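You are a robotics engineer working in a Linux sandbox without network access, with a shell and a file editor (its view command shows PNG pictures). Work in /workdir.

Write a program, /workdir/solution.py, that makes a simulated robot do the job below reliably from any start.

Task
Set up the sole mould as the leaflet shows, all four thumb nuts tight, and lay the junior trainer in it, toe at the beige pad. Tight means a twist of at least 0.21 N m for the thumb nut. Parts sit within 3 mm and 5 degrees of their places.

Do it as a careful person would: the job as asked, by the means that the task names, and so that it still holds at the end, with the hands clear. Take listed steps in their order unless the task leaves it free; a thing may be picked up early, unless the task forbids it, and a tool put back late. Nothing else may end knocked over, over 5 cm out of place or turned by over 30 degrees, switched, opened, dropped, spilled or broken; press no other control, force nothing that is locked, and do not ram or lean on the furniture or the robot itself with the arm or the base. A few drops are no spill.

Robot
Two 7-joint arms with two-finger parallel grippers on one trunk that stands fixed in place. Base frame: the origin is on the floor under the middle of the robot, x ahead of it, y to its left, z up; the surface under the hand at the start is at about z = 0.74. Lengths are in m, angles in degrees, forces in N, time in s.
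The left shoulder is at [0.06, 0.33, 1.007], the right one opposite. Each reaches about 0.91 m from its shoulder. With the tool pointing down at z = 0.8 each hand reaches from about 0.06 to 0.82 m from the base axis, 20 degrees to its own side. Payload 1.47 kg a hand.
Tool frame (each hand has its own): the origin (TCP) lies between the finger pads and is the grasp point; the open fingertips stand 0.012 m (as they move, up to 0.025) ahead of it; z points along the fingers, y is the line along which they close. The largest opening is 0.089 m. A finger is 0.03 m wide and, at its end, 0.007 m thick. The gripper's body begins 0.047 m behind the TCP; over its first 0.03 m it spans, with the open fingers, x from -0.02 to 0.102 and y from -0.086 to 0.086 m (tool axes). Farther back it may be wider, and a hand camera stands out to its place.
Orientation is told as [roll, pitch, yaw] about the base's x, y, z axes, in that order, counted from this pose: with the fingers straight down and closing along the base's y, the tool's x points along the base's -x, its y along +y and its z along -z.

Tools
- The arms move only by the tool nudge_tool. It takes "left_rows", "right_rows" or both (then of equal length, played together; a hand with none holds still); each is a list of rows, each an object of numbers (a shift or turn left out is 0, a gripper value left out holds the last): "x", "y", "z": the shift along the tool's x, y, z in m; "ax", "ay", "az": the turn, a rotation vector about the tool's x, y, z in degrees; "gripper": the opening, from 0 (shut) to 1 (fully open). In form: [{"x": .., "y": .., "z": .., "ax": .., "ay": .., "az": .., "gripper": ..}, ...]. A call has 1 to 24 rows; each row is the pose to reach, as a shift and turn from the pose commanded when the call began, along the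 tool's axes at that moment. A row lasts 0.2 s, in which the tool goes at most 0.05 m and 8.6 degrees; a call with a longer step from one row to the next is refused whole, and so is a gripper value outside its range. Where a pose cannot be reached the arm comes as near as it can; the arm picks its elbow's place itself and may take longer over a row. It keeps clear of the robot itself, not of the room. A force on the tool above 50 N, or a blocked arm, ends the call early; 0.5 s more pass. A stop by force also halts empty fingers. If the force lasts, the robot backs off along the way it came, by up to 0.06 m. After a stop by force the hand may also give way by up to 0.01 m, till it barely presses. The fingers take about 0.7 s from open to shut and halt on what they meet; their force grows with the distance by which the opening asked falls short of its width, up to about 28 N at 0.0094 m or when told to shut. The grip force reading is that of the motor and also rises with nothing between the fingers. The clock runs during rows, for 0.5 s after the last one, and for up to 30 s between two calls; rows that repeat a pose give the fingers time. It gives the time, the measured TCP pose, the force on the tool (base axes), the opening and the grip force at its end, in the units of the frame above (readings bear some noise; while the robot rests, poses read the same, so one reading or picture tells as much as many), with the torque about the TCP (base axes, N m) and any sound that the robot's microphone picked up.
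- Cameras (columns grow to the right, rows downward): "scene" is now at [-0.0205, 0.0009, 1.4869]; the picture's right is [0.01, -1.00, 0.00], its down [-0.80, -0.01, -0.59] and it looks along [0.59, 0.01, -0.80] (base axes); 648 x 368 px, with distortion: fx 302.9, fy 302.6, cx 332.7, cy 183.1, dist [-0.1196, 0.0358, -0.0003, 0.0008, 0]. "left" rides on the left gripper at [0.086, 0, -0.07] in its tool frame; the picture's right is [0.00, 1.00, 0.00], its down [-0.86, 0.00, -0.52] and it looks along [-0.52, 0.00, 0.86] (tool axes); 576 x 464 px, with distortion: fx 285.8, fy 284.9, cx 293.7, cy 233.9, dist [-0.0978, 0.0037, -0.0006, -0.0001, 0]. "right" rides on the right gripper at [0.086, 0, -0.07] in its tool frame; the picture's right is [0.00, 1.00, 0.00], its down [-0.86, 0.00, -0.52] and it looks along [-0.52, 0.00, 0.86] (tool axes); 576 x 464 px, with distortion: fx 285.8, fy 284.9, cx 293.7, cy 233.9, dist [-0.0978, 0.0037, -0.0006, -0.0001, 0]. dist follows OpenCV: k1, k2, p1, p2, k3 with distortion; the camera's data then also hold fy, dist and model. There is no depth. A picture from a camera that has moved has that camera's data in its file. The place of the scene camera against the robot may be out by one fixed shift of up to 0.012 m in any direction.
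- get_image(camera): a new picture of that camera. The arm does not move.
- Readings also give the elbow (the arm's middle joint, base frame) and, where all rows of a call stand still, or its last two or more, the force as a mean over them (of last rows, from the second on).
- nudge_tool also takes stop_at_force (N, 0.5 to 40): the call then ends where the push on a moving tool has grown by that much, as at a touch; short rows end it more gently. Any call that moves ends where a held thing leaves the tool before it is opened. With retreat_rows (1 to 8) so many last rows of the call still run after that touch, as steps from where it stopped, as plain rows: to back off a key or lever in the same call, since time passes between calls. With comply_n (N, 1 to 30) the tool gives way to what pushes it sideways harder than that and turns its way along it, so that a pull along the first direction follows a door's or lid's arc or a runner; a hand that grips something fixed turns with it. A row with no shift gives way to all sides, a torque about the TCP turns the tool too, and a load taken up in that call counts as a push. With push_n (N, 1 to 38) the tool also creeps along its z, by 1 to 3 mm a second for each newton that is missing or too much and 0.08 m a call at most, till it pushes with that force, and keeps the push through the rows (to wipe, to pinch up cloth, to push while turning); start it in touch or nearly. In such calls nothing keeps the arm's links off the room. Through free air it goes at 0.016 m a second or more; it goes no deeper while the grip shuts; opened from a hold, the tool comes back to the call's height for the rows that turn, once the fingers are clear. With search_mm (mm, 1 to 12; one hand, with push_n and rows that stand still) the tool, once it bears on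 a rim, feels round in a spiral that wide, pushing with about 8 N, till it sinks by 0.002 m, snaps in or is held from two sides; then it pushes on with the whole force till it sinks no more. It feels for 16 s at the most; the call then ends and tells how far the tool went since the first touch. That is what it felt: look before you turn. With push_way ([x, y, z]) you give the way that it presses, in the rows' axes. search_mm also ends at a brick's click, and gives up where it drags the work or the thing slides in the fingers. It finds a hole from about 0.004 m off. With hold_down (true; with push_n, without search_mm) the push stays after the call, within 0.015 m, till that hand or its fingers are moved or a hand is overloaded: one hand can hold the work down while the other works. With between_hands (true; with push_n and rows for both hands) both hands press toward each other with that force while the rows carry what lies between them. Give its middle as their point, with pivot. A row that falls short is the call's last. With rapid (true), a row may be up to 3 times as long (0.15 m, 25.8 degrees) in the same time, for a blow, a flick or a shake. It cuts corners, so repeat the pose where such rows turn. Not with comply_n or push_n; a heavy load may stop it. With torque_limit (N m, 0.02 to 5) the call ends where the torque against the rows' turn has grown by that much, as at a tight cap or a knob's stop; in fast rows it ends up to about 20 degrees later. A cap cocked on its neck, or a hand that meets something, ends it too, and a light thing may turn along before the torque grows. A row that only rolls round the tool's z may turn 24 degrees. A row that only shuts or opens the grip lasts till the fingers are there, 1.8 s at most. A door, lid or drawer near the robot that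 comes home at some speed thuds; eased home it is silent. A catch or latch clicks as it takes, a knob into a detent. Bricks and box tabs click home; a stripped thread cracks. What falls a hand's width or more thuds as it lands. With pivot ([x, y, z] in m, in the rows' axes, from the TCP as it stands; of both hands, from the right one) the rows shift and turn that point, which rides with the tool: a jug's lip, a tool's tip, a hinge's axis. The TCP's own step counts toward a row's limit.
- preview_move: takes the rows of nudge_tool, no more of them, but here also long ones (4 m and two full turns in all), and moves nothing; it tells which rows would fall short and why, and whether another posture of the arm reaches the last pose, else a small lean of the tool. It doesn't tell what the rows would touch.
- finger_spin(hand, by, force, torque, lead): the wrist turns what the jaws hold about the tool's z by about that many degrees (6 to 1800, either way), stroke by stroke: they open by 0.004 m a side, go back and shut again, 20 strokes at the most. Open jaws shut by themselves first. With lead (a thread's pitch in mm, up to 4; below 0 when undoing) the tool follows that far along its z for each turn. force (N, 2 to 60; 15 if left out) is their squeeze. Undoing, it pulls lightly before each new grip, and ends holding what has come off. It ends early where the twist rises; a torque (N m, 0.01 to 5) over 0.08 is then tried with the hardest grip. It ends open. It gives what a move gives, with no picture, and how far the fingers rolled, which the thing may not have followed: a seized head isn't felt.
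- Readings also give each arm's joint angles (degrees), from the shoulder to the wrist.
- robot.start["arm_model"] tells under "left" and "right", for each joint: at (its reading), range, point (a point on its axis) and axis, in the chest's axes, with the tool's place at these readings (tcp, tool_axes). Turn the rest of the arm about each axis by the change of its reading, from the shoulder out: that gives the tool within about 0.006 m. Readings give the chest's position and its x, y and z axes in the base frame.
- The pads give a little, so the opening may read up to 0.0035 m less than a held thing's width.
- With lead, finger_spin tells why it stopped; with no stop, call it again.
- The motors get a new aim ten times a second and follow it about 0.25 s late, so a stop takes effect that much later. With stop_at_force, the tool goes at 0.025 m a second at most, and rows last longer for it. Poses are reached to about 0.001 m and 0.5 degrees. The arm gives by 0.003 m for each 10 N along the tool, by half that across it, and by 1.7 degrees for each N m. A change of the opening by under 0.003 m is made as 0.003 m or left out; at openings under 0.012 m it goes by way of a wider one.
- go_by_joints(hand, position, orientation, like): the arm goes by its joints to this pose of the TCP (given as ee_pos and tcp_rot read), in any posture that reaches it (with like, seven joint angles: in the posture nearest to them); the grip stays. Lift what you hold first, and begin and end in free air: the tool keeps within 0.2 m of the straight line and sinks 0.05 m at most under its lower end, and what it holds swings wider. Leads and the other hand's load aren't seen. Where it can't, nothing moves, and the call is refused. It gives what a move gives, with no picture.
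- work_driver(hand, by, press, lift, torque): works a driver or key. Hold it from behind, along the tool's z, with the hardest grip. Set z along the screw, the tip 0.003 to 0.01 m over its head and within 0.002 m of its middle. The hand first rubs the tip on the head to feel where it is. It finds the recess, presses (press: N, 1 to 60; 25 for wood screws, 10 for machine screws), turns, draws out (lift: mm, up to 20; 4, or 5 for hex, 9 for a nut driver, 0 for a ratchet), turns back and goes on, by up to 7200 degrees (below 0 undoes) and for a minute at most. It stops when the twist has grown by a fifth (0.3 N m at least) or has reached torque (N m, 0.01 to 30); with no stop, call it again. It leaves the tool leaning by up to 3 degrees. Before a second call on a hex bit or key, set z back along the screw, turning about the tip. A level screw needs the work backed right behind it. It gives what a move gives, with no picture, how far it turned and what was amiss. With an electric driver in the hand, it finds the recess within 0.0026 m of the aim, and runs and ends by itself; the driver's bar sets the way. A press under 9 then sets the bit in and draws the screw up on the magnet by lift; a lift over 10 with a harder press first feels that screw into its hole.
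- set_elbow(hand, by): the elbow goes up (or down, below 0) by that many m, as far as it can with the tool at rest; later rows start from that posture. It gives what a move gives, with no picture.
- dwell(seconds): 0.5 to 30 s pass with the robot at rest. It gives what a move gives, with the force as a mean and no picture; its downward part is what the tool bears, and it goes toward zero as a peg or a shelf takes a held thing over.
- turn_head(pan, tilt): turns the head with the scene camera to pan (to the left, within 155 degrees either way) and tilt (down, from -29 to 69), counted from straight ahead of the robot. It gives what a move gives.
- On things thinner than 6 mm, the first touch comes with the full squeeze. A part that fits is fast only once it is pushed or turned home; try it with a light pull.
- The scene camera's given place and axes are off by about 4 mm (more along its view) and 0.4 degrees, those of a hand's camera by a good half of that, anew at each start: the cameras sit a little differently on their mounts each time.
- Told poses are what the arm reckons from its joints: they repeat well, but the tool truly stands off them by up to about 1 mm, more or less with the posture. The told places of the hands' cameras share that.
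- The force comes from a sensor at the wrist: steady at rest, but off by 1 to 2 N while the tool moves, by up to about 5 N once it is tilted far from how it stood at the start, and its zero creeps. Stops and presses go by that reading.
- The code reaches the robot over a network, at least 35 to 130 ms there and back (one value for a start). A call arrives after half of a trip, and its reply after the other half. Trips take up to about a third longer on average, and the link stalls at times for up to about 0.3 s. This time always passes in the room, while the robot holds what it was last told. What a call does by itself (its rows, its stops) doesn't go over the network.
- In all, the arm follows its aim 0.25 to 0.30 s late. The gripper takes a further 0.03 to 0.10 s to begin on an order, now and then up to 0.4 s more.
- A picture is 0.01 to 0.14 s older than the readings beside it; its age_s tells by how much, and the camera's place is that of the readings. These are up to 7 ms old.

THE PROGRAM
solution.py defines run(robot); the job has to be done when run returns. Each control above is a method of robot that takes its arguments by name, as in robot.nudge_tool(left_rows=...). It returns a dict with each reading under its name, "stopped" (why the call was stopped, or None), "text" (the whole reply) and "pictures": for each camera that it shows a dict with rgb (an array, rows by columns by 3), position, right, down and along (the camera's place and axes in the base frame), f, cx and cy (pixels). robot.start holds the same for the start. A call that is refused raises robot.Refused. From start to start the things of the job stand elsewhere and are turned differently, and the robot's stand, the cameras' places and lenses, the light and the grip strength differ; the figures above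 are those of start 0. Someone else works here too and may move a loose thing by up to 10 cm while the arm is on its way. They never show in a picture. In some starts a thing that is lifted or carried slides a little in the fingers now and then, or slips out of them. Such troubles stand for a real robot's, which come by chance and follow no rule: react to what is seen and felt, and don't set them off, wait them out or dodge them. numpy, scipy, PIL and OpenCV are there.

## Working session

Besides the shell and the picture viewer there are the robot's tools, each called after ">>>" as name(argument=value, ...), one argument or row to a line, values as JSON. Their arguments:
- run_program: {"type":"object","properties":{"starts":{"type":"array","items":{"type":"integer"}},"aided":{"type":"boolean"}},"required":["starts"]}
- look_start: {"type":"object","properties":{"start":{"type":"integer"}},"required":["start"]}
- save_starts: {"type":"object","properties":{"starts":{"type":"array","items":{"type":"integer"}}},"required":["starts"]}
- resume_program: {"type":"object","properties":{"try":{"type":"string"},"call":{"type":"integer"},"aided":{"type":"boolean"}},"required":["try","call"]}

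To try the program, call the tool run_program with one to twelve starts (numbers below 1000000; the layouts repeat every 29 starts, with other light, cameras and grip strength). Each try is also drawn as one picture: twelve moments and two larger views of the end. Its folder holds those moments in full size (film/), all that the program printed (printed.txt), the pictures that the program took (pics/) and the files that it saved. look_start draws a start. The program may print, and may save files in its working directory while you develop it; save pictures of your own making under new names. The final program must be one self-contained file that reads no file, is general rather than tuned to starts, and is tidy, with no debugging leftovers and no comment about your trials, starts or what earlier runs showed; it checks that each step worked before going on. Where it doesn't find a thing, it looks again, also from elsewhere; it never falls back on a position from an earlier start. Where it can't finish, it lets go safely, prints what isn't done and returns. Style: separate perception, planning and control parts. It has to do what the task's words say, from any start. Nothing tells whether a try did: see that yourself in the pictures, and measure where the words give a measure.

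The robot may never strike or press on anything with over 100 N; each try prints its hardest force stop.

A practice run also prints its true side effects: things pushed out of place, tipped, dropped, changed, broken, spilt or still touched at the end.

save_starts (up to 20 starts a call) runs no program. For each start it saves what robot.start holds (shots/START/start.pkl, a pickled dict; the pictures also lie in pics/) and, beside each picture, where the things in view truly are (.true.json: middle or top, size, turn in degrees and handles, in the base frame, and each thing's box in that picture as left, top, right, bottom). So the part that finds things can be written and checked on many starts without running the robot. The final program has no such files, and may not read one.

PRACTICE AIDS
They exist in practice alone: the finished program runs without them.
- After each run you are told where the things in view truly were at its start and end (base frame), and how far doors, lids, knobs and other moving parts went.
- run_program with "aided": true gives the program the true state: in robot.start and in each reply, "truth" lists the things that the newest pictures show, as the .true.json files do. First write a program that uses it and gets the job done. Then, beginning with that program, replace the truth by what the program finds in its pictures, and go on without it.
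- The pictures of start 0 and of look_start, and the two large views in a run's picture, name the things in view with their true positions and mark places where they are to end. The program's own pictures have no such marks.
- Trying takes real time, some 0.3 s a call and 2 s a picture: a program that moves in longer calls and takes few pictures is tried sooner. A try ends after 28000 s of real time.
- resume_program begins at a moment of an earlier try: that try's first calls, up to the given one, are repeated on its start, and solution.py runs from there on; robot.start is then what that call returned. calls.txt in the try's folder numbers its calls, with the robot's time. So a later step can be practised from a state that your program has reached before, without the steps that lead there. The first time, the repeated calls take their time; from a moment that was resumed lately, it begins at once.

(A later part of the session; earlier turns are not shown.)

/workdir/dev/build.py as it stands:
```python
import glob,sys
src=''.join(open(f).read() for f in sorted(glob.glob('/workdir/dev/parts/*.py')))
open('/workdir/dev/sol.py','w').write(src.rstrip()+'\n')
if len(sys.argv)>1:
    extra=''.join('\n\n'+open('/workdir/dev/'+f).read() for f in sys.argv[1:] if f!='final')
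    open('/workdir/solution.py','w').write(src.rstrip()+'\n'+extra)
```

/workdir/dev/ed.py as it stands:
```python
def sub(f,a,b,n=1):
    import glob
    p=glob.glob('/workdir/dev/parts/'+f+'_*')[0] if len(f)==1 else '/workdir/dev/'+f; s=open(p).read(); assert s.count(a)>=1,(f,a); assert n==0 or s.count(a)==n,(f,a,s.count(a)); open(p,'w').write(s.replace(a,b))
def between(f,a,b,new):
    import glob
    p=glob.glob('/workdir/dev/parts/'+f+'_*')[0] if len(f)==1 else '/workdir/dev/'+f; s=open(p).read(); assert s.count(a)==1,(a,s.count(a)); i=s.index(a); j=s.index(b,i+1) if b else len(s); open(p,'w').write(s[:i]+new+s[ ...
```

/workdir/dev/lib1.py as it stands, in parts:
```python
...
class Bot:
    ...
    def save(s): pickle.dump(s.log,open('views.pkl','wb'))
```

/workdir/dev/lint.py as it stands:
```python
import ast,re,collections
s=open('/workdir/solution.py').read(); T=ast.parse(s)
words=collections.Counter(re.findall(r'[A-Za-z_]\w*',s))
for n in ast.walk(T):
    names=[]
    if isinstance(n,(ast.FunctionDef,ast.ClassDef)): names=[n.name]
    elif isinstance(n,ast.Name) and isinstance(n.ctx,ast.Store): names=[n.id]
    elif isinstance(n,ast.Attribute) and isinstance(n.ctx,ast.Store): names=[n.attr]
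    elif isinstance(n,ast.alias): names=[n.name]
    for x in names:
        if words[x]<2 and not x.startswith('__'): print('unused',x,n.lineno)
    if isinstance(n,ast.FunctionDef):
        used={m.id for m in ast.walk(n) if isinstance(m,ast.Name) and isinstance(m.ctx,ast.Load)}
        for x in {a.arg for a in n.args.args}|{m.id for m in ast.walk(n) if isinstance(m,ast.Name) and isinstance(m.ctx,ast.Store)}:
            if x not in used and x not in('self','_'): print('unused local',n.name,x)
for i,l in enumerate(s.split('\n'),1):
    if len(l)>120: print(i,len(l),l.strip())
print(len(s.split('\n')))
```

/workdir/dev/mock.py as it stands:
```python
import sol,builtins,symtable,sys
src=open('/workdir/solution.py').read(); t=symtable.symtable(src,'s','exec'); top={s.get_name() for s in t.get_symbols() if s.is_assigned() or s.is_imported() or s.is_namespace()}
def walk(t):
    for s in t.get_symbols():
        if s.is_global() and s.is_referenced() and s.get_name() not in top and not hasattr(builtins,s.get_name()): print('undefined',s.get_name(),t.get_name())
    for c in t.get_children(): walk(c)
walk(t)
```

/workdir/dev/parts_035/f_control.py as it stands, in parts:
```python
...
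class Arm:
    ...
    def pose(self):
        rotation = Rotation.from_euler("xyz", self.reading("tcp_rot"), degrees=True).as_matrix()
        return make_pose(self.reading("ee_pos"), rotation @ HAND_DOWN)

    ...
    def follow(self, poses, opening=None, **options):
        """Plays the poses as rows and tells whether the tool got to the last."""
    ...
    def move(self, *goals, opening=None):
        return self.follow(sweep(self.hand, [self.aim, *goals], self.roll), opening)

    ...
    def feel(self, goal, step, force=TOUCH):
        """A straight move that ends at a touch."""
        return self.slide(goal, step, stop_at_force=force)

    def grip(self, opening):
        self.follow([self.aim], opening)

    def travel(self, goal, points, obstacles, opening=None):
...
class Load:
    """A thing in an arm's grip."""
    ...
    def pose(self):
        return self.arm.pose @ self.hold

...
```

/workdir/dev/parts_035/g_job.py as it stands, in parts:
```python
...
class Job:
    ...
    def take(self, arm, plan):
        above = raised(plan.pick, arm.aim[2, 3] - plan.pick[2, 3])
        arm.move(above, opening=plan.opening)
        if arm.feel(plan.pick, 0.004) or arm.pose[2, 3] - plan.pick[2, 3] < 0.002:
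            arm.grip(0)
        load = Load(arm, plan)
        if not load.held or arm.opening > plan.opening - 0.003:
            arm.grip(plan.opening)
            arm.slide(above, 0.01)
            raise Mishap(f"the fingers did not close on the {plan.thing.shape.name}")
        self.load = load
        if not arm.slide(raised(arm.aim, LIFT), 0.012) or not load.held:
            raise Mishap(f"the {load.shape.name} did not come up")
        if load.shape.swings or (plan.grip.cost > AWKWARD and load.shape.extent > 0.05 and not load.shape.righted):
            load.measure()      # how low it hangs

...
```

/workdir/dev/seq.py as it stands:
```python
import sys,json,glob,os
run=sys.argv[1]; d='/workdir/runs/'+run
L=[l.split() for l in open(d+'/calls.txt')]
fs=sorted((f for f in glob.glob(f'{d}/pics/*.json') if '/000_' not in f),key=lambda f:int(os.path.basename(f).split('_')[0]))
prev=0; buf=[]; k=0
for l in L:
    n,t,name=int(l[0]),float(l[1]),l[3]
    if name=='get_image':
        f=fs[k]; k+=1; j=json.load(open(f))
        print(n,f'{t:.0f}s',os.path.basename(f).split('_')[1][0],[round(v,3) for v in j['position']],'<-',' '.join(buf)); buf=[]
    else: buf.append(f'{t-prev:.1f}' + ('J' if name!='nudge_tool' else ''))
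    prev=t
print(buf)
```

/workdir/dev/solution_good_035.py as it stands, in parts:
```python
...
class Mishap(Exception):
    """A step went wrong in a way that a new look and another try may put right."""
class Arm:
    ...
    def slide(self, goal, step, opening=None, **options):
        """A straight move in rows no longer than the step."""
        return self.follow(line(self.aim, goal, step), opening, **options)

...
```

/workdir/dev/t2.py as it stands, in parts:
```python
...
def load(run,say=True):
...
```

View /workdir/tmp/ends035.png

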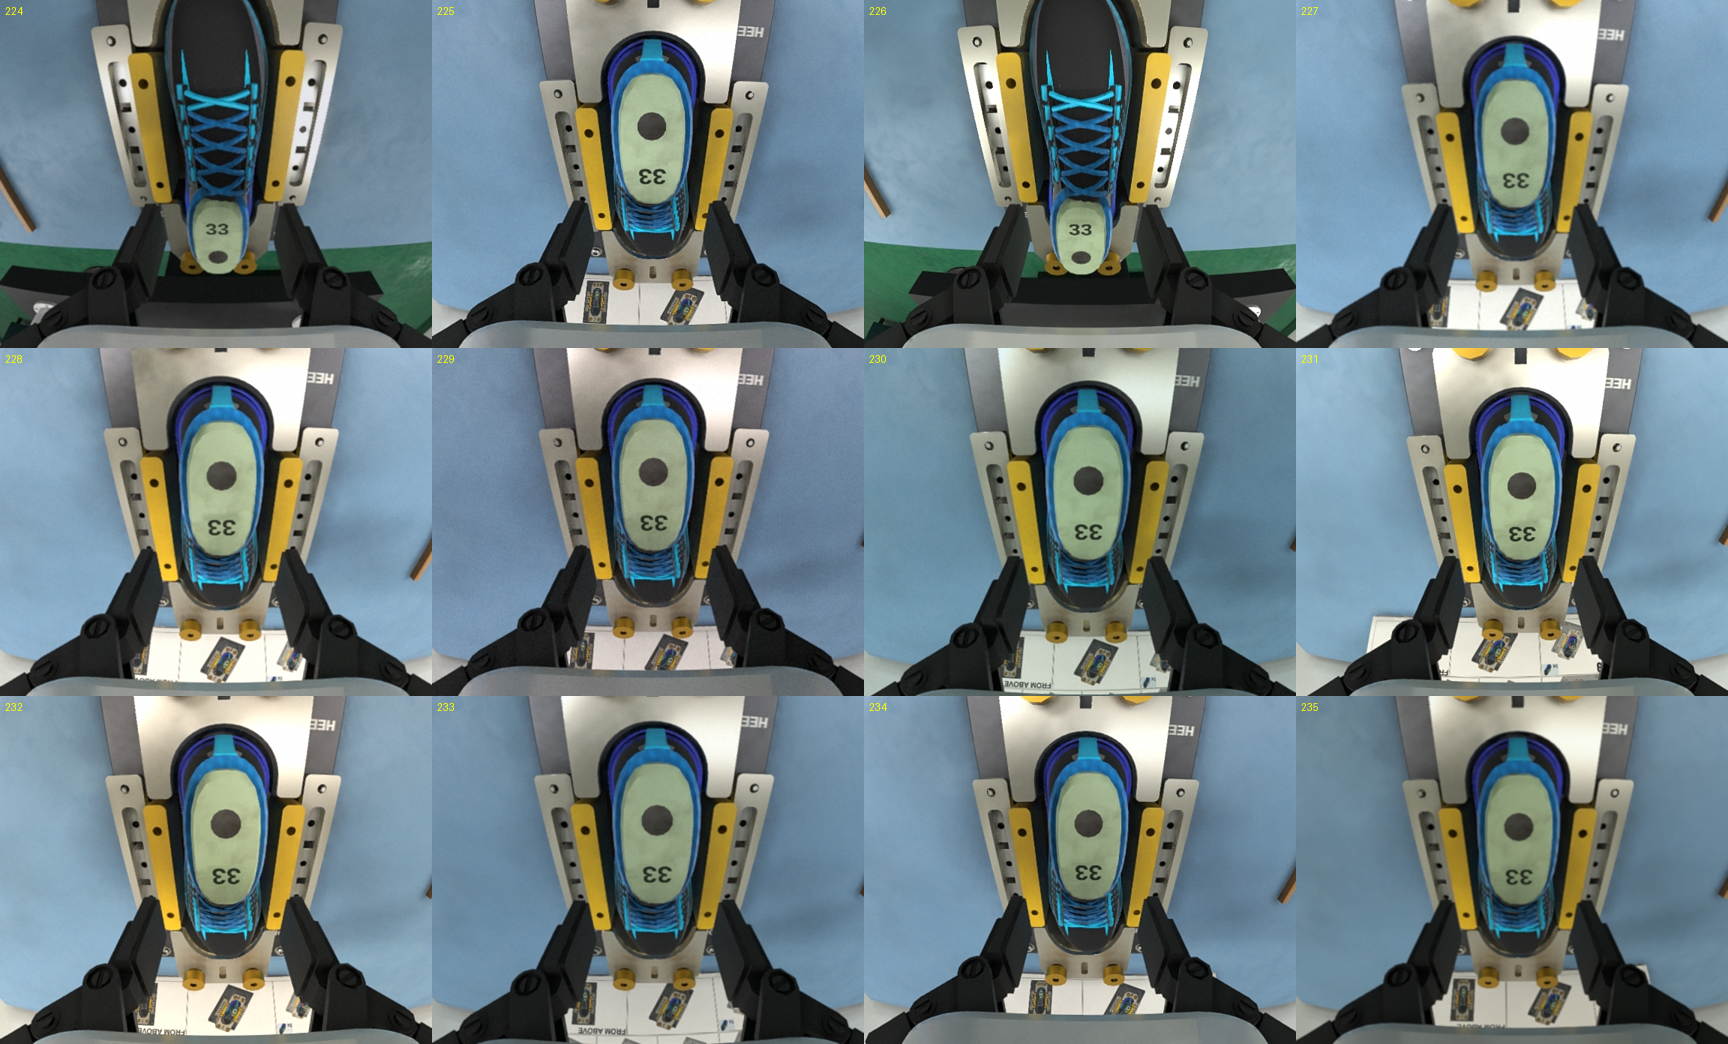

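```bash
cd /workdir; python3 - <<'E'
import glob,os,json,numpy as np
from PIL import Image, ImageDraw
def pics(run):
    d='runs/'+run
    L=[l.split() for l in open(d+'/calls.txt')]
    fs=sorted((f for f in glob.glob(f'{d}/pics/*.png') if '/000_' not in f),key=lambda f:int(os.path.basename(f).split('_')[0]))
    calls=[int(l[0]) for l in L if l[3]=='get_image']
    return dict(zip(calls,fs))
P=pics('035_start224')
sel=[228,244,252,260,276,292,300,306]
W=Image.new('RGB',(432*4,348*2))
for i,c in enumerate(sel):
    im=Image.open(P[c]).convert('RGB').resize((432,348)); ImageDraw.Draw(im).text((5,5),str(c),fill=(255,255,0))
    W.paste(im,(432*(i%4),348*(i//4)))
W.save('tmp/c224.png')
# search episodes per run: triples of look_round pictures
for s in range(224,236):
    d=f'runs/035_start{s}'
    L=[l.split() for l in open(d+'/calls.txt')]
    fs=sorted((f for f in glob.glob(f'{d}/pics/*.json') if '/000_' not in f),key=lambda f:int(os.path.basename(f).split('_')[0]))
    calls=[(int(l[0]),float(l[1])) for l in L if l[3]=='get_image']
    out=[]
    for (c,t),f in zip(calls,fs):
        j=json.load(open(f)); z=j['position'][2]
        if c>45 and abs(z-1.013)<0.004 : out.append(c)
    print(s,out)
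E
grep -n "COVER\b" dev/parts/b_*.py | head; grep -n "def grips\|def thin\|def side_grips\|^def " dev/parts/b_*.py dev/parts/e_planner.py
```

```text
224 [119, 121, 123, 369, 371, 373, 436, 438, 440, 481, 483, 485, 568, 570, 572, 611, 613, 615]
225 []
226 []
227 []
228 []
229 [149, 151, 153, 297, 299, 301]
230 []
231 []
232 []
233 []
234 []
235 [610, 612, 614, 642, 644, 646, 673, 675, 677]
250:COVER = Shape("slotted cover", "steel", 9, oblong(0, 0, 30, 172, 3),
338:    seats(COVER, [(-81, 0), (81, 0)], 42, 53),
347:         TOE_PLATE: 1, HEEL_PLATE: 1, COVER: 2, BLOCK: 6}
dev/parts/b_models.py:6:def circle(x, y, radius):
dev/parts/b_models.py:11:def rounded(corners, radius):
dev/parts/b_models.py:23:def oblong(x, y, width, length, radius=0.5):
dev/parts/b_models.py:27:def mirrored(half):
dev/parts/b_models.py:33:def quarter(radii):
dev/parts/b_models.py:40:def horseshoe(bay, back_x, side_y, mouth_x):
dev/parts/b_models.py:46:def sole_outline():
dev/parts/b_models.py:54:def oval(y, half_width, half_length, power=2.85):
dev/parts/b_models.py:62:def along_outline(outline, z, spacing, hole=False):
dev/parts/b_models.py:78:def inside_outline(outline, holes, spacing, margin):
dev/parts/b_models.py:223:def horseshoe_sites(back, back_x, low, least_lean=0):
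dev/parts/b_models.py:331:def seats(shape, places, z, guide_top):
dev/parts/b_models.py:354:def fingertip(opening):
dev/parts/b_models.py:360:def finger_boxes(opening):
dev/parts/b_models.py:378:def skin(opening_mm):
dev/parts/b_models.py:388:def gripper_points(opening):
dev/parts/e_planner.py:22:def site_grips(shape, site, side, lean):
dev/parts/e_planner.py:49:def grips(shape):
dev/parts/e_planner.py:57:def strain(hand, poses, rise):
dev/parts/e_planner.py:67:def room_for(points, obstacles):
dev/parts/e_planner.py:79:def crowding(room):
dev/parts/e_planner.py:83:def take_room(scene, thing, tool, grip):
dev/parts/e_planner.py:97:def put_room(scene, thing, tool, width):
dev/parts/e_planner.py:104:def cheapest(costs, extra_cost):
dev/parts/e_planner.py:127:def seat_poses(scene, hand, seats):
dev/parts/e_planner.py:131:def plan_put(scene, hand, thing, grip, seats, roll):
dev/parts/e_planner.py:140:def plan_grip(scene, hand, thing, grip, seats, roll):
dev/parts/e_planner.py:152:def plan_direct(scene, things, seats, rolls, barred=()):
dev/parts/e_planner.py:175:def free_spots(scene, thing, near, wanted=0.03):
dev/parts/e_planner.py:190:def open_spots(scene, thing):
dev/parts/e_planner.py:195:def table_seat(scene, shape, spot, yaw, lie=np.eye(4)):
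dev/parts/e_planner.py:199:def table_yaws(shape):
dev/parts/e_planner.py:203:def plan_righting(scene, thing, rolls, barred, spots=None):
dev/parts/e_planner.py:219:def plan_onward(scene, things, seats, rolls, barred):
dev/parts/e_planner.py:225:def plan_relay(scene, thing, seats, rolls, barred):
dev/parts/e_planner.py:244:def can_take(scene, thing):
dev/parts/e_planner.py:254:def plan_clearing(scene, thing, rolls, barred):
dev/parts/e_planner.py:271:def plan_transfer(scene, seats, rolls, barred):
dev/parts/e_planner.py:286:def plan_set_down(scene, plan, held, roll):
dev/parts/e_planner.py:298:def lifted_clear(hand, pose, points, obstacles, room=24):
dev/parts/e_planner.py:305:def route(hand, start, goal, roll, points, obstacles):
dev/parts/e_planner.py:319:def descent(height, entry):
dev/parts/e_planner.py:338:def plan_strokes(scene, seat):
```

View /workdir/tmp/c224.png

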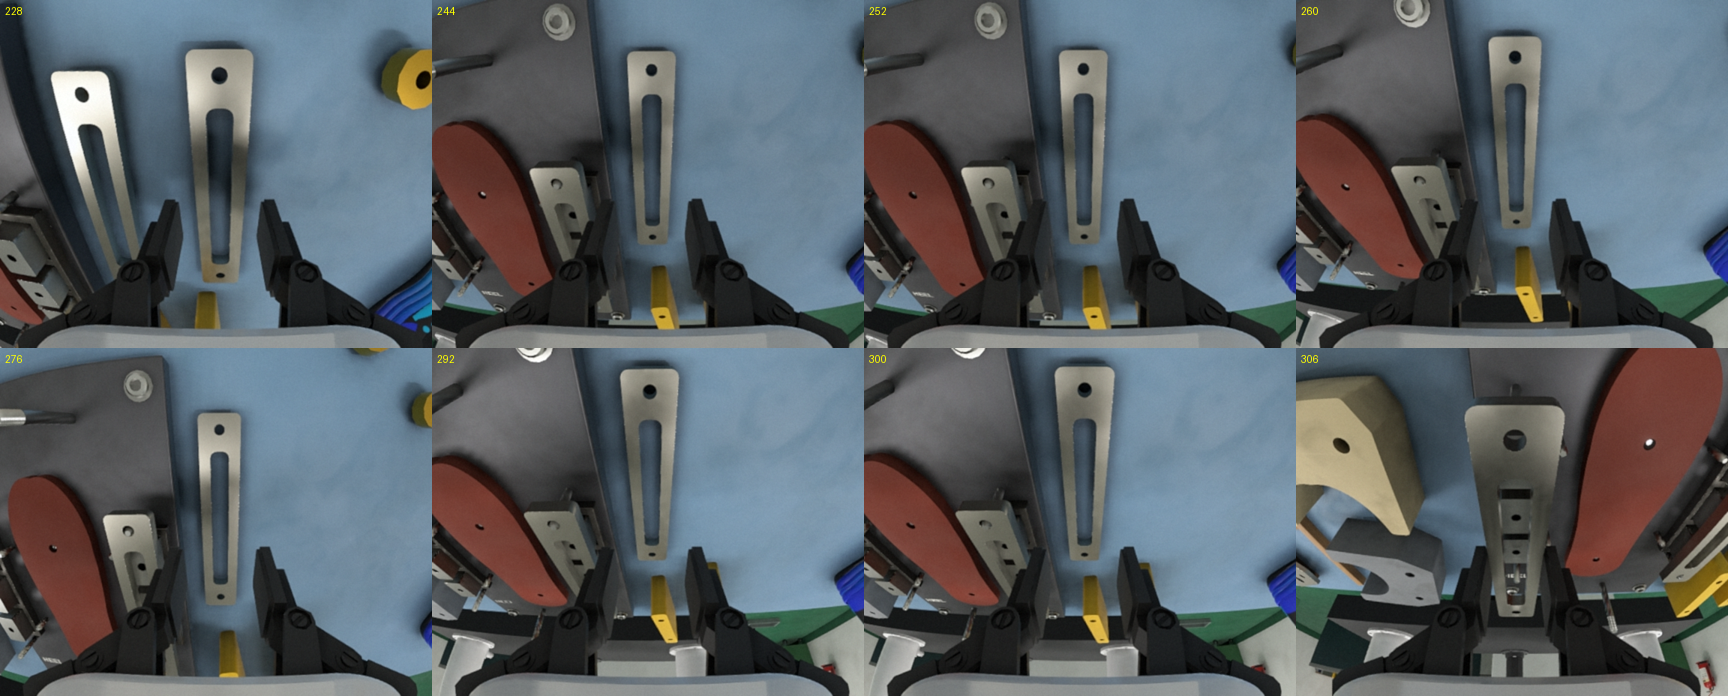

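```bash
cd /workdir; sed -n 240,250p runs/035_start224/calls.txt; cat > solution.py <<'E'
import numpy as np
def run(robot):
    r = robot.start
    for k in ("right_ee_pos", "right_tcp_rot", "right_force", "right_ft_torque", "right_gripper_width", "stopped"):
        print(k, r.get(k))
    robot.get_image(camera="right")
    d = robot.dwell(seconds=0.5)
    print("rest", d["right_force"], d["right_ft_torque"])
    for i in range(4):
        r = robot.nudge_tool(right_rows=[{"z": 0.001}], stop_at_force=12)
        print(r["right_ee_pos"], r["right_force"], r["right_ft_torque"], r["stopped"])
    robot.get_image(camera="scene")
    r = robot.nudge_tool(right_rows=[{"z": -0.02}, {"z": -0.02}, {"z": -0.02}])
    print("free", r["right_ee_pos"], r["right_force"], r["right_ft_torque"])
E
sed -n 1,135p dev/parts/e_planner.py; sed -n 245,256p dev/parts/b_models.py; sed -n 325,400p dev/parts/b_models.py
```

```text
240 445.0 s get_image
241 447.6 s nudge_tool
242 447.6 s get_image
243 449.6 s nudge_tool
244 449.7 s get_image
245 450.5 s nudge_tool
246 454.1 s nudge_tool
247 454.9 s nudge_tool
248 456.6 s nudge_tool
249 459.0 s nudge_tool
250 459.0 s get_image
STATIONS = [np.array([x, 0.27 * y, TABLE_Z])
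            for x, last in ((0.45, 2), (0.6, 1.5), (0.76, 2)) for y in np.arange(-last, last + 1)]

LEANS = (0, 8, -8, 16, -16, 24, -24, 32, -32, 40, -40, 48, -48, 55, -55)
SKEWS = (0, 12, -12, 24, -24, 36, -36)
HOVER = 0.007           # above the guides, where a thing is lined up
LIFT = 0.04             # straight up from where it lay
LEAST_ROOM = 1.4
AWKWARD = 9             # a cost above which another way is sought


@dataclass(eq=False)
class Grip:
    pose: np.ndarray                # of the tool, in the thing's frame
    width: float
    lean: float = 0.0
    cost: float = 0.0
    approach: np.ndarray = None     # the tool's pose before the closing fingers turn the thing square
    skew: float = 0.0


def site_grips(shape, site, side, lean):
    """The grip at this site and, for far things, the same one from somewhat aside."""
    outline = np.vstack([along_outline(rim, 0, 0.5)[:, :3] for rim in [shape.bulk[-1][0]] + shape.holes])
    pad = np.array([(x, 0, z) for x in range(-15, 16) for z in range(-39, 1)]) * MM
    frame = flat_pose(site.x * MM, site.y * MM, site.low * MM, site.heading + side)
    rotation = turn((0, lean, 0)) @ HAND_DOWN
    along, _, height = rotation @ pad.T
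    depth = shape.top - site.low * MM
    touching = along[height - height.min() <= depth]
    x, y, _ = apply(inverse(frame), outline).T
    between = y[(np.abs(x) <= np.ptp(touching) / 2) & (np.abs(y) <= site.span * MM / 2)]
    tip = np.array([-(touching.min() + touching.max()) / 2, (between.min() + between.max()) / 2, -height.min()])
    tool = make_pose(tip - rotation[:, 2] * fingertip(np.ptp(between)), rotation)
    if shape.righted:       # the fingers have to clear the table after the quarter turn as well
        up = frame[:3, :3].T @ shape.righted_axes[1]
        corners = apply(inverse(shape.righting) @ frame, tip + pad[[39, -1]] @ rotation.T)
        if up @ rotation[:, 2] < 0:
            tool = shifted(tool, up * max((2 - shape.give) * MM - corners[:, 2].min(), 0))
    cost = site.handicap + (lean / 30) ** 2 * (1 + 0.01 / depth)
    if shape.swings and (frame @ tool)[1, 0] > 0:       # its swing shows only from over the heel
        cost += 4
    return [Grip(frame @ tool, np.ptp(between), lean, cost + 7 * np.sqrt(abs(skew)),
                 frame @ flat_pose(0, 0, 0, skew) @ tool, skew)
            for skew in (SKEWS if abs(lean) >= 40 and shape.symmetry and not shape.righted else [0])]


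@cache
def grips(shape):
    """All ways to hold a shape: at each site or just by its rim, either way round, upright or leaning."""
    shallow = [replace(site, low=shape.height - 4, handicap=site.handicap + 30)
               for site in shape.sites if not shape.soft]
    return [grip for site, side, lean in itertools.product(dict.fromkeys(shape.sites + shallow), (-90, 90), LEANS)
            if not 0 < abs(lean) < site.least_lean for grip in site_grips(shape, site, side, lean)]


def strain(hand, poses, rise):
    """How awkward tool poses are, with the way straight up from them; infinite if out of reach."""
    stretch, bend, roll = posture(hand, poses)
    stretch = np.maximum(stretch, posture(hand, make_pose(UP * rise) @ poses)[0])
    cost = 0.8 * (roll / 160) ** 4 + 25 * np.maximum(stretch - 0.625, 0) + 0.3 * np.maximum(15 - bend, 0)
    askew, downward, camera = np.abs(poses[..., 2, 1]), -poses[..., 2, 2], poses[..., 2, :] @ (0.102, 0, -0.047, 1)
    fine = (stretch < REACH) & (bend > 3) & (np.abs(roll) < 160) & (askew < 0.7) & (downward > 0.5) & (camera > TABLE_Z)
    return np.where(fine, cost + 3 * askew ** 2, np.inf)


def room_for(points, obstacles):
    """The least room (mm) between the points and the table or any obstacle."""
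    least = min(FAR, 3 * (points[:, 2].min() - TABLE_Z) / MM)
    low, high = points.min(0), points.max(0)
    for thing in obstacles:
        reach = thing.shape.extent + FAR * MM
        top = thing.place[2] + thing.shape.top + 0.07 + reach * np.linalg.norm(thing.pose[2, :2])
        if low[2] < top and (low[:2] - reach < thing.place[:2]).all() and (thing.place[:2] < high[:2] + reach).all():
            least = min(least, thing.room(points[points[:, 2] < top]).min())
    return least


def crowding(room):
    return 0.5 * max(4.5 - room, 0) if room >= LEAST_ROOM else np.inf


def take_room(scene, thing, tool, grip):
    """The cost of reaching down to a thing among its neighbours, and the best opening for it."""
    tool = raised(tool, thing.shape.give * MM + max(TABLE_Z - thing.place[2], 0))
    shut = room_for(apply(tool, gripper_points(grip.width)), scene.obstacles(without=thing))
    choices = []
    for extra, handicap in ((9, 0.0), (4, 0.3), (1, 0.6)):
        opening = min(grip.width + (thing.shape.slack + extra + 0.6 * abs(grip.skew)) * MM, FULL_OPENING)
        room = min(shut, room_for(apply(tool, gripper_points(opening)), scene.obstacles()))
        choices.append((crowding(room) + handicap, opening))
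        if room >= min(shut, 4.5):
            break
    return min(choices)


def put_room(scene, thing, tool, width):
    """The cost of letting go with the tool at this pose; a thin thing may be let go a little higher."""
    tool = raised(tool, 1.5 * thing.shape.give * MM)
    return crowding(min(room_for(apply(tool, gripper_points(opening)), scene.obstacles(without=thing))
                        for opening in (width, width + thing.shape.slack * MM)))


def cheapest(costs, extra_cost):
    """The index with the least sum of its cost and its extra cost, which is worked out sparingly."""
    best = np.inf, None
    for index in np.argsort(costs):
        if costs[index] >= best[0]:
            break
        best = min(best, (costs[index] + extra_cost(index), index), key=lambda pair: pair[0])
    return best


@dataclass(eq=False)
class Plan:
    """How one hand takes a thing to a seat."""
    hand: str
    thing: Sighting
    grip: Grip
    pick: np.ndarray        # the tool's pose as it takes the thing
    opening: float
    seat: Seat
    goal: np.ndarray        # the thing's pose in the seat
    cost: float


def seat_poses(scene, hand, seats):
    return [(seat, goal) for seat in seats for goal in seat.shape.alike(scene.moulds[hand] @ seat.pose)]


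def plan_put(scene, hand, thing, grip, seats, roll):
    """The best seat for a thing held in this grip, as (cost, seat, the thing's pose there), or None."""
    goals = seat_poses(scene, hand, seats)
    puts = np.array([goal for _, goal in goals]) @ grip.pose
    costs = strain(hand, puts, seats[0].entry + HOVER) + np.abs(posture(hand, puts)[2] - roll) / 400
                 sites=[Site(0, -42, 0, 80, 1.5), Site(0, -15, 0, 80, 1.5, 1), Site(0, 45, 0, 80, 1.5, 2)],
                 soft=True)
BLOCK = Shape("wall block", "steel", 24, oblong(0, 0, 22, 34, 2), [circle(0, 0, 3.4)], symmetry=2,
              sites=[Site(0, 0, 0, 40, 12), Site(0, 0, 90, 40, 12, 1),
                     Site(0, 9, 0, 40, 12, 12), Site(7, 0, 90, 40, 12, 14)])
COVER = Shape("slotted cover", "steel", 9, oblong(0, 0, 30, 172, 3),
              [circle(0, -75, 3.6), circle(0, 75, 3.6), oblong(0, 0, 13.8, 119.8, 5)], symmetry=2,
              sites=([Site(0, y, 0, 40, 1.5, abs(y) / 12) for y in (0, -20, 20, -40, 40)]
                     + [Site(0, 65, 0, 40, 1.5, 25)]
                     + [Site(11, y, 0, 16, 1.5, 26 + abs(y) / 12) for y in (0, -35, 35)]))      # a finger in the slot
SIDE_PAD = Shape("yellow side pad", "yellow", 50, oblong(0, 0, 18, 132, 4),
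                 [circle(0, y, 3.6) for y in (-45, 45)], symmetry=2, soft=True,
    """Where a thing belongs in the mould's frame, and how far above that its guides begin."""
    shape: Shape
    pose: np.ndarray
    entry: float = 0.0


def seats(shape, places, z, guide_top):
    return [Seat(shape, flat_pose(x * MM, y * MM, z * MM), (guide_top - z) * MM) for x, y in places]


MOULD_STEPS = [
    seats(SOLE_PAD, [(0, 0)], MOULD_FLOOR, 26),
    seats(BLOCK, POCKETS, MOULD_FLOOR, RACK_TOP),
    seats(COVER, [(-81, 0), (81, 0)], 42, 53),
    seats(SIDE_PAD, [(-54, 0), (54, 0)], MOULD_FLOOR, 34),
    seats(TOE_PAD, [(0, 121)], MOULD_FLOOR, STUD_TOP), seats(HEEL_PAD, [(0, -121)], MOULD_FLOOR, STUD_TOP),
    seats(TOE_PLATE, [(0, 121)], 60, STUD_TOP), seats(HEEL_PLATE, [(0, -121)], 59.5, STUD_TOP),
]
NUT_SEATS = seats(NUT, STUDS, THREAD_START, STUD_TOP)
TRAINER_SEATS = seats(TRAINER, [(0, 0)], 28, 68)
ALL_SEATS = [*itertools.chain(*MOULD_STEPS), *NUT_SEATS, *TRAINER_SEATS]
STOCK = {SOLE_PAD: 1, SIDE_PAD: 2, NUT: 4, TRAINER: 1, TOE_PAD: 1, HEEL_PAD: 1,
         TOE_PLATE: 1, HEEL_PLATE: 1, COVER: 2, BLOCK: 6}

FULL_OPENING = 0.0887
CAMERA_PLACE = np.array([0.086, 0.0, -0.07])
CAMERA_PITCH = 31.0


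def fingertip(opening):
    """How far the fingertips stand ahead of the TCP; they swing forward as they close."""
    return np.interp(opening / MM, [0, 8, 22, 36, 53.3, 70.7, 88.7],
                     [24.6, 25.2, 25.3, 24.7, 22.5, 18.5, 12.5]) * MM


def finger_boxes(opening):
    """Both fingers and their links as (low corner, high corner) in the tool frame."""
    inner, tip = opening / MM / 2, fingertip(opening) / MM
    boxes = np.array([[(-15, inner, tip - 18), (15, inner + 7, tip)],
                      [(-15, inner, tip - 39), (15, inner + 12, tip - 18)],
                      [(-16, inner - 2, tip - 56), (16, inner + 16, tip - 38)],
                      [(-14, inner, -60), (14, inner + 30, tip - 52)],
                      [(-14, inner + 25, -80), (14, 53.5 + 0.75 * inner, tip - 62)]]) * MM
    return np.vstack([boxes, np.sort(boxes * (1, -1, 1), axis=1)])


BODY_BOXES = np.array([[(-20, -55, -77), (38, 55, -50)],
                       [(-42, -60, -160), (42, 60, -72)],
                       [(62, -25, -120), (102, 25, -47)],
                       [(-55, -55, -290), (55, 55, -160)]]) * MM


@cache
def skin(opening_mm):
    """Points all over the fingers at this opening, or over the gripper's body if it is None."""
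    boxes, spacing = (BODY_BOXES, 9 * MM) if opening_mm is None else (finger_boxes(opening_mm * MM), 4 * MM)
    points = []
    for low, high in boxes:
        grid = np.stack(np.meshgrid(*(np.linspace(a, b, int((b - a) / spacing) + 2) for a, b in zip(low, high))), -1)
        points.append(grid[((grid == low) | (grid == high)).any(-1)])
    return np.vstack(points)


def gripper_points(opening):
    return np.vstack([skin(round(min(opening, FULL_OPENING) / MM)), skin(None)])
```

>>> resume_program(
  try="035_start224",
  call=246,
)

```text
start 224: the program ran to its end; ended at 460 s after 8 calls; force stops 0; side effects: none; picture: runs/036_start224/film.png
truly, at the start (base frame, m): brown sole pad middle [0.484, -0.399, 0.745], turned -79.0 degrees; wall block middle [0.764, -0.251, 0.752], turned 165.0 degrees; wall block middle [0.69, 0.058, 0.752], turned -169.0 degrees; wall block middle [0.763, -0.128, 0.752], turned 40.0 degrees; wall block middle [0.895, 0.331, 0.752], turned 133.0 degrees; wall block middle [0.583, 0.418, 0.752], turned -119.0 degrees; wall block middle [0.69, 0.197, 0.752], turned 158.0 degrees; slotted cover middle [0.614, -0.228, 0.744], turned -91.0 degrees; slotted cover middle [0.625, -0.301, 0.744], turned -86.0 degrees; yellow side pad middle [0.415, -0.245, 0.765], turned -80.0 degrees; yellow side pad middle [0.443, -0.302, 0.765], turned -83.0 degrees; grey heel pad middle [0.447, 0.132, 0.761], turned -11.0 degrees; beige toe pad middle [0.592, 0.127, 0.761], turned -96.0 degrees; heel clamp plate middle [0.423, 0.343, 0.752], turned -64.0 degrees; toe clamp plate middle [0.826, 0.219, 0.743], turned -23.0 degrees; junior trainer middle [0.545, -0.543, 0.791], turned -107.0 degrees
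truly, at the end (base frame, m): 
right_ee_pos [0.6128, -0.2285, 0.7742]
right_tcp_rot [-0.3, -0.1, 179.4]
right_force [-0.6, -0.6, 1.1]
right_ft_torque [0.11, -0.01, 0.01]
right_gripper_width 0.0404
stopped stopped in row 15 (right hand): the force on the tool changed by as much as was asked; the commanded pose now lies on the row's line, as far along as the tool got
rest [-0.1, -0.3, 0.2] [0.07, 0.01, -0.01]
[0.6131, -0.2283, 0.7744] [-1.4, -0.7, 3.3] [0.13, 0.03, 0.07] None
[0.6132, -0.2284, 0.7744] [-2.4, -0.9, 4.3] [0.18, -0.02, 0.07] None
[0.6133, -0.2284, 0.7743] [-3.3, -1.2, 6.1] [0.23, 0.01, 0.1] None
[0.6135, -0.2284, 0.7741] [-4.3, -1.7, 8.3] [0.3, 0.04, 0.13] None
free [0.6125, -0.2291, 0.7901] [0.1, -0.1, -0.3] [0.01, 0.03, 0.0]
```

```bash
cd /workdir; cp dev/solution_good_035.py solution.py; ls runs | tail -2
```

```text
035_start235
036_start224
```

```bash
cd /workdir; grep -n "^MOULD\b" -A8 dev/parts/b_models.py | head -20; grep -n "slack" dev/parts/*.py; python3 - <<'E'
import glob,os,json,subprocess,re
for run in sorted(glob.glob('runs/029_*')+glob.glob('runs/035_*')):
    name=os.path.basename(run)
    out=subprocess.run(['python3','dev/seq.py',name],capture_output=True,text=True).stdout.splitlines()
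    hits=[]
    for l in out:
        if '<-' not in l: continue
        t=[x for x in l.split('<-')[1].split()]
        if len(t)>=5 and not any('J' in x for x in t[:4]):
            t=[float(x.rstrip('J')) for x in t]
            if t[0]<1.7 and t[1]>1.2 and t[2]<0.85 and 1.0<t[3]<2.2 and len(t)<=7: hits.append(l.split()[0])
    print(name,hits)
E
```

```text
309:MOULD = Shape("mould base", "dark", 16.5, oblong(0, 0, 209.7, 359.7),
310-              marks=([(rack, 26.5) for rack in RACKS] + [(bolt, 19.1) for bolt in BOLTS]
311-                     + [(oblong(x, y, 23.8, 36), 26.5) for x, y in POCKETS]
312-                     + [(circle(x, y, 1.8), z) for x, y, z in PINS]
313-                     + [(circle(x, y, 2.9), STUD_TOP) for x, y in STUDS]),
314-              bulk=([(oblong(0, 0, 210, 360), MOULD_FLOOR)] + [(rack, RACK_TOP) for rack in RACKS]
315-                    + [(bolt, 25) for bolt in BOLTS] + [(circle(x, y, 3), z) for x, y, z in PINS]
316-                    + [(circle(x, y, 4), STUD_TOP) for x, y in STUDS]))
317-
dev/parts/b_models.py:119:    slack: float = 6.0                          # the fingers open by this much to be free of it
dev/parts/b_models.py:272:                 soft=True, swings=True, slack=20, leeway=0.8, trial_turns=(0, 2, -2, 4, -4))
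dev/parts/b_models.py:285:                   sites=[Site(0, 5, 0, 40, 100)], slack=10, righted=SIDE_PAD, righted_axes=(Z, Y))
dev/parts/b_models.py:288:                    slack=10, leeway=1.2, righted=PAD_ON_END, righted_axes=(X, Y))
dev/parts/e_planner.py:89:        opening = min(grip.width + (thing.shape.slack + extra + 0.6 * abs(grip.skew)) * MM, FULL_OPENING)
dev/parts/e_planner.py:101:                        for opening in (width, width + thing.shape.slack * MM)))
dev/parts/f_control.py:204:        arm.grip(max(self.width, arm.opening) + self.shape.slack * MM)
029_start212 []
029_start213 ['241']
029_start214 []
029_start215 []
029_start216 []
029_start217 ['350']
029_start218 ['274']
029_start219 ['202']
029_start220 []
029_start221 []
029_start222 []
029_start223 ['261']
035_start224 ['250', '258', '266', '274', '282', '290', '298']
035_start225 ['49', '193']
035_start226 []
035_start227 []
035_start228 ['284']
035_start229 []
035_start230 ['205']
035_start231 []
035_start232 []
035_start233 ['390']
035_start234 []
035_start235 []
```

```bash
cd /workdir/dev; python3 - <<'E'
from ed import *
sub('f','''    def grip(self, opening):
        self.follow([self.aim], opening)
''','''    def sink(self, above, goal, opening):
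        """Goes down from above with the fingers so far open, and tells whether they got to the goal."""
        self.move(above, opening=opening)
        return self.feel(goal, 0.004) or self.pose[2, 3] - goal[2, 3] < 0.002

    def grip(self, opening):
        self.follow([self.aim], opening)
''')
sub('g','''        arm.move(above, opening=plan.opening)
        if arm.feel(plan.pick, 0.004) or arm.pose[2, 3] - plan.pick[2, 3] < 0.002:
            arm.grip(0)
        load = Load(arm, plan)
        if not load.held or arm.opening > plan.opening - 0.003:
''','''        narrow = plan.opening - 0.5 * (plan.opening - plan.grip.width) - 0.001      # for fingers that meet a neighbour
        if down := any(arm.sink(above, plan.pick, opening) for opening in (plan.opening, narrow)):
            arm.grip(0)
        load = Load(arm, plan)
        if not down or not load.held or arm.opening > plan.opening - 0.003:
''')
E
sed -n '/def take(self/,/def bring/p' parts/g_job.py; sed -n '/^def sweep/,/^def /p' parts/*.py; sed -n '/^def line/,/^def /p' parts/*.py
```

```text
    def take(self, arm, plan):
        above = raised(plan.pick, arm.aim[2, 3] - plan.pick[2, 3])
        narrow = plan.opening - 0.5 * (plan.opening - plan.grip.width) - 0.001      # for fingers that meet a neighbour
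        if down := any(arm.sink(above, plan.pick, opening) for opening in (plan.opening, narrow)):
            arm.grip(0)
        load = Load(arm, plan)
        if not down or not load.held or arm.opening > plan.opening - 0.003:
            arm.grip(plan.opening)
            arm.slide(above, 0.01)
            raise Mishap(f"the fingers did not close on the {plan.thing.shape.name}")
        self.load = load
        if not arm.slide(raised(arm.aim, LIFT), 0.012) or not load.held:
            raise Mishap(f"the {load.shape.name} did not come up")
        if load.shape.swings or (plan.grip.cost > AWKWARD and load.shape.extent > 0.05 and not load.shape.righted):
            load.measure()      # how low it hangs

    def bring(self, seats):
def sweep(hand, stops, roll, step=0.042, angle=7.5):
    """Rows through the stops, along which the wrist goes on from this roll without crossing its seam."""
    marks = []
    for stop in stops:
        plain = posture(hand, stop)[2]
        roll = roll + wrap(plain - roll) if abs(wrap(plain - roll)) < 15 else plain
        marks.append(np.r_[stop[:3, 3], lean_of(stop), roll])
    rows = []
    for start, end in itertools.pairwise(marks):
        def poses(count):
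            return [tool_pose(hand, mark[:3], mark[3:6], mark[6]) for mark in np.linspace(start, end, count + 1)]

        pace = max((np.array(gap(*pair)) / (step, angle)).max() for pair in itertools.pairwise(poses(6)))
        rows += [within_reach(hand, pose) for pose in poses(int(6 * pace) + 1)[1:]]
    return rows


def camera_above(x, y, height, heading):
def line(start, end, step, angle=5.0):
    """Poses on the straight way from start to end, no farther apart than the step and the angle."""
    count = int((np.array(gap(start, end)) / (step, angle)).max()) + 1
    return [blend(start, end, (k + 1) / count) for k in range(count)]


def at_height(points, z):
```

```bash
cd /workdir/dev; python3 - <<'E'
from ed import *
sub('g','''        narrow = plan.opening - 0.5 * (plan.opening - plan.grip.width) - 0.001      # for fingers that meet a neighbour
        if down := any(arm.sink(above, plan.pick, opening) for opening in (plan.opening, narrow)):
            arm.grip(0)
        load = Load(arm, plan)
        if not down or not load.held or arm.opening > plan.opening - 0.003:
            arm.grip(plan.opening)
''','''        narrow = (plan.opening + plan.grip.width) / 2 - 0.001       # for fingers that meet a neighbour
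        for opening in (plan.opening, narrow):
            if arm.sink(above, plan.pick, opening):
                break
        else:
            arm.slide(above, 0.01)
            raise Mishap(f"the fingers do not get round the {plan.thing.shape.name}")
        arm.grip(0)
        load = Load(arm, plan)
        if not load.held or arm.opening > plan.opening - 0.003:
            arm.grip(opening)
''')
E
python3 build.py final; python3 mock.py 2>&1 | tail -3; python3 lint.py | tail -4; diff ../solution.py solution_good_035.py; awk 'length>120' ../solution.py | wc -l
```

```text
unused numpy 15
unused local edges_from aloft
unused local edges_from aloft
2212
1725,1729d1724
<     def sink(self, above, goal, opening):
<         """Goes down from above with the fingers so far open, and tells whether they got to the goal."""
<         self.move(above, opening=opening)
<         return self.feel(goal, 0.004) or self.pose[2, 3] - goal[2, 3] < 0.002
< 
2091,2098c2086,2088
<         narrow = (plan.opening + plan.grip.width) / 2 - 0.001       # for fingers that meet a neighbour
<         for opening in (plan.opening, narrow):
<             if arm.sink(above, plan.pick, opening):
<                 break
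<         else:
<             arm.slide(above, 0.01)
<             raise Mishap(f"the fingers do not get round the {plan.thing.shape.name}")
<         arm.grip(0)
---
>         arm.move(above, opening=plan.opening)
>         if arm.feel(plan.pick, 0.004) or arm.pose[2, 3] - plan.pick[2, 3] < 0.002:
>             arm.grip(0)
2101c2091
<             arm.grip(opening)
---
>             arm.grip(plan.opening)
0
```

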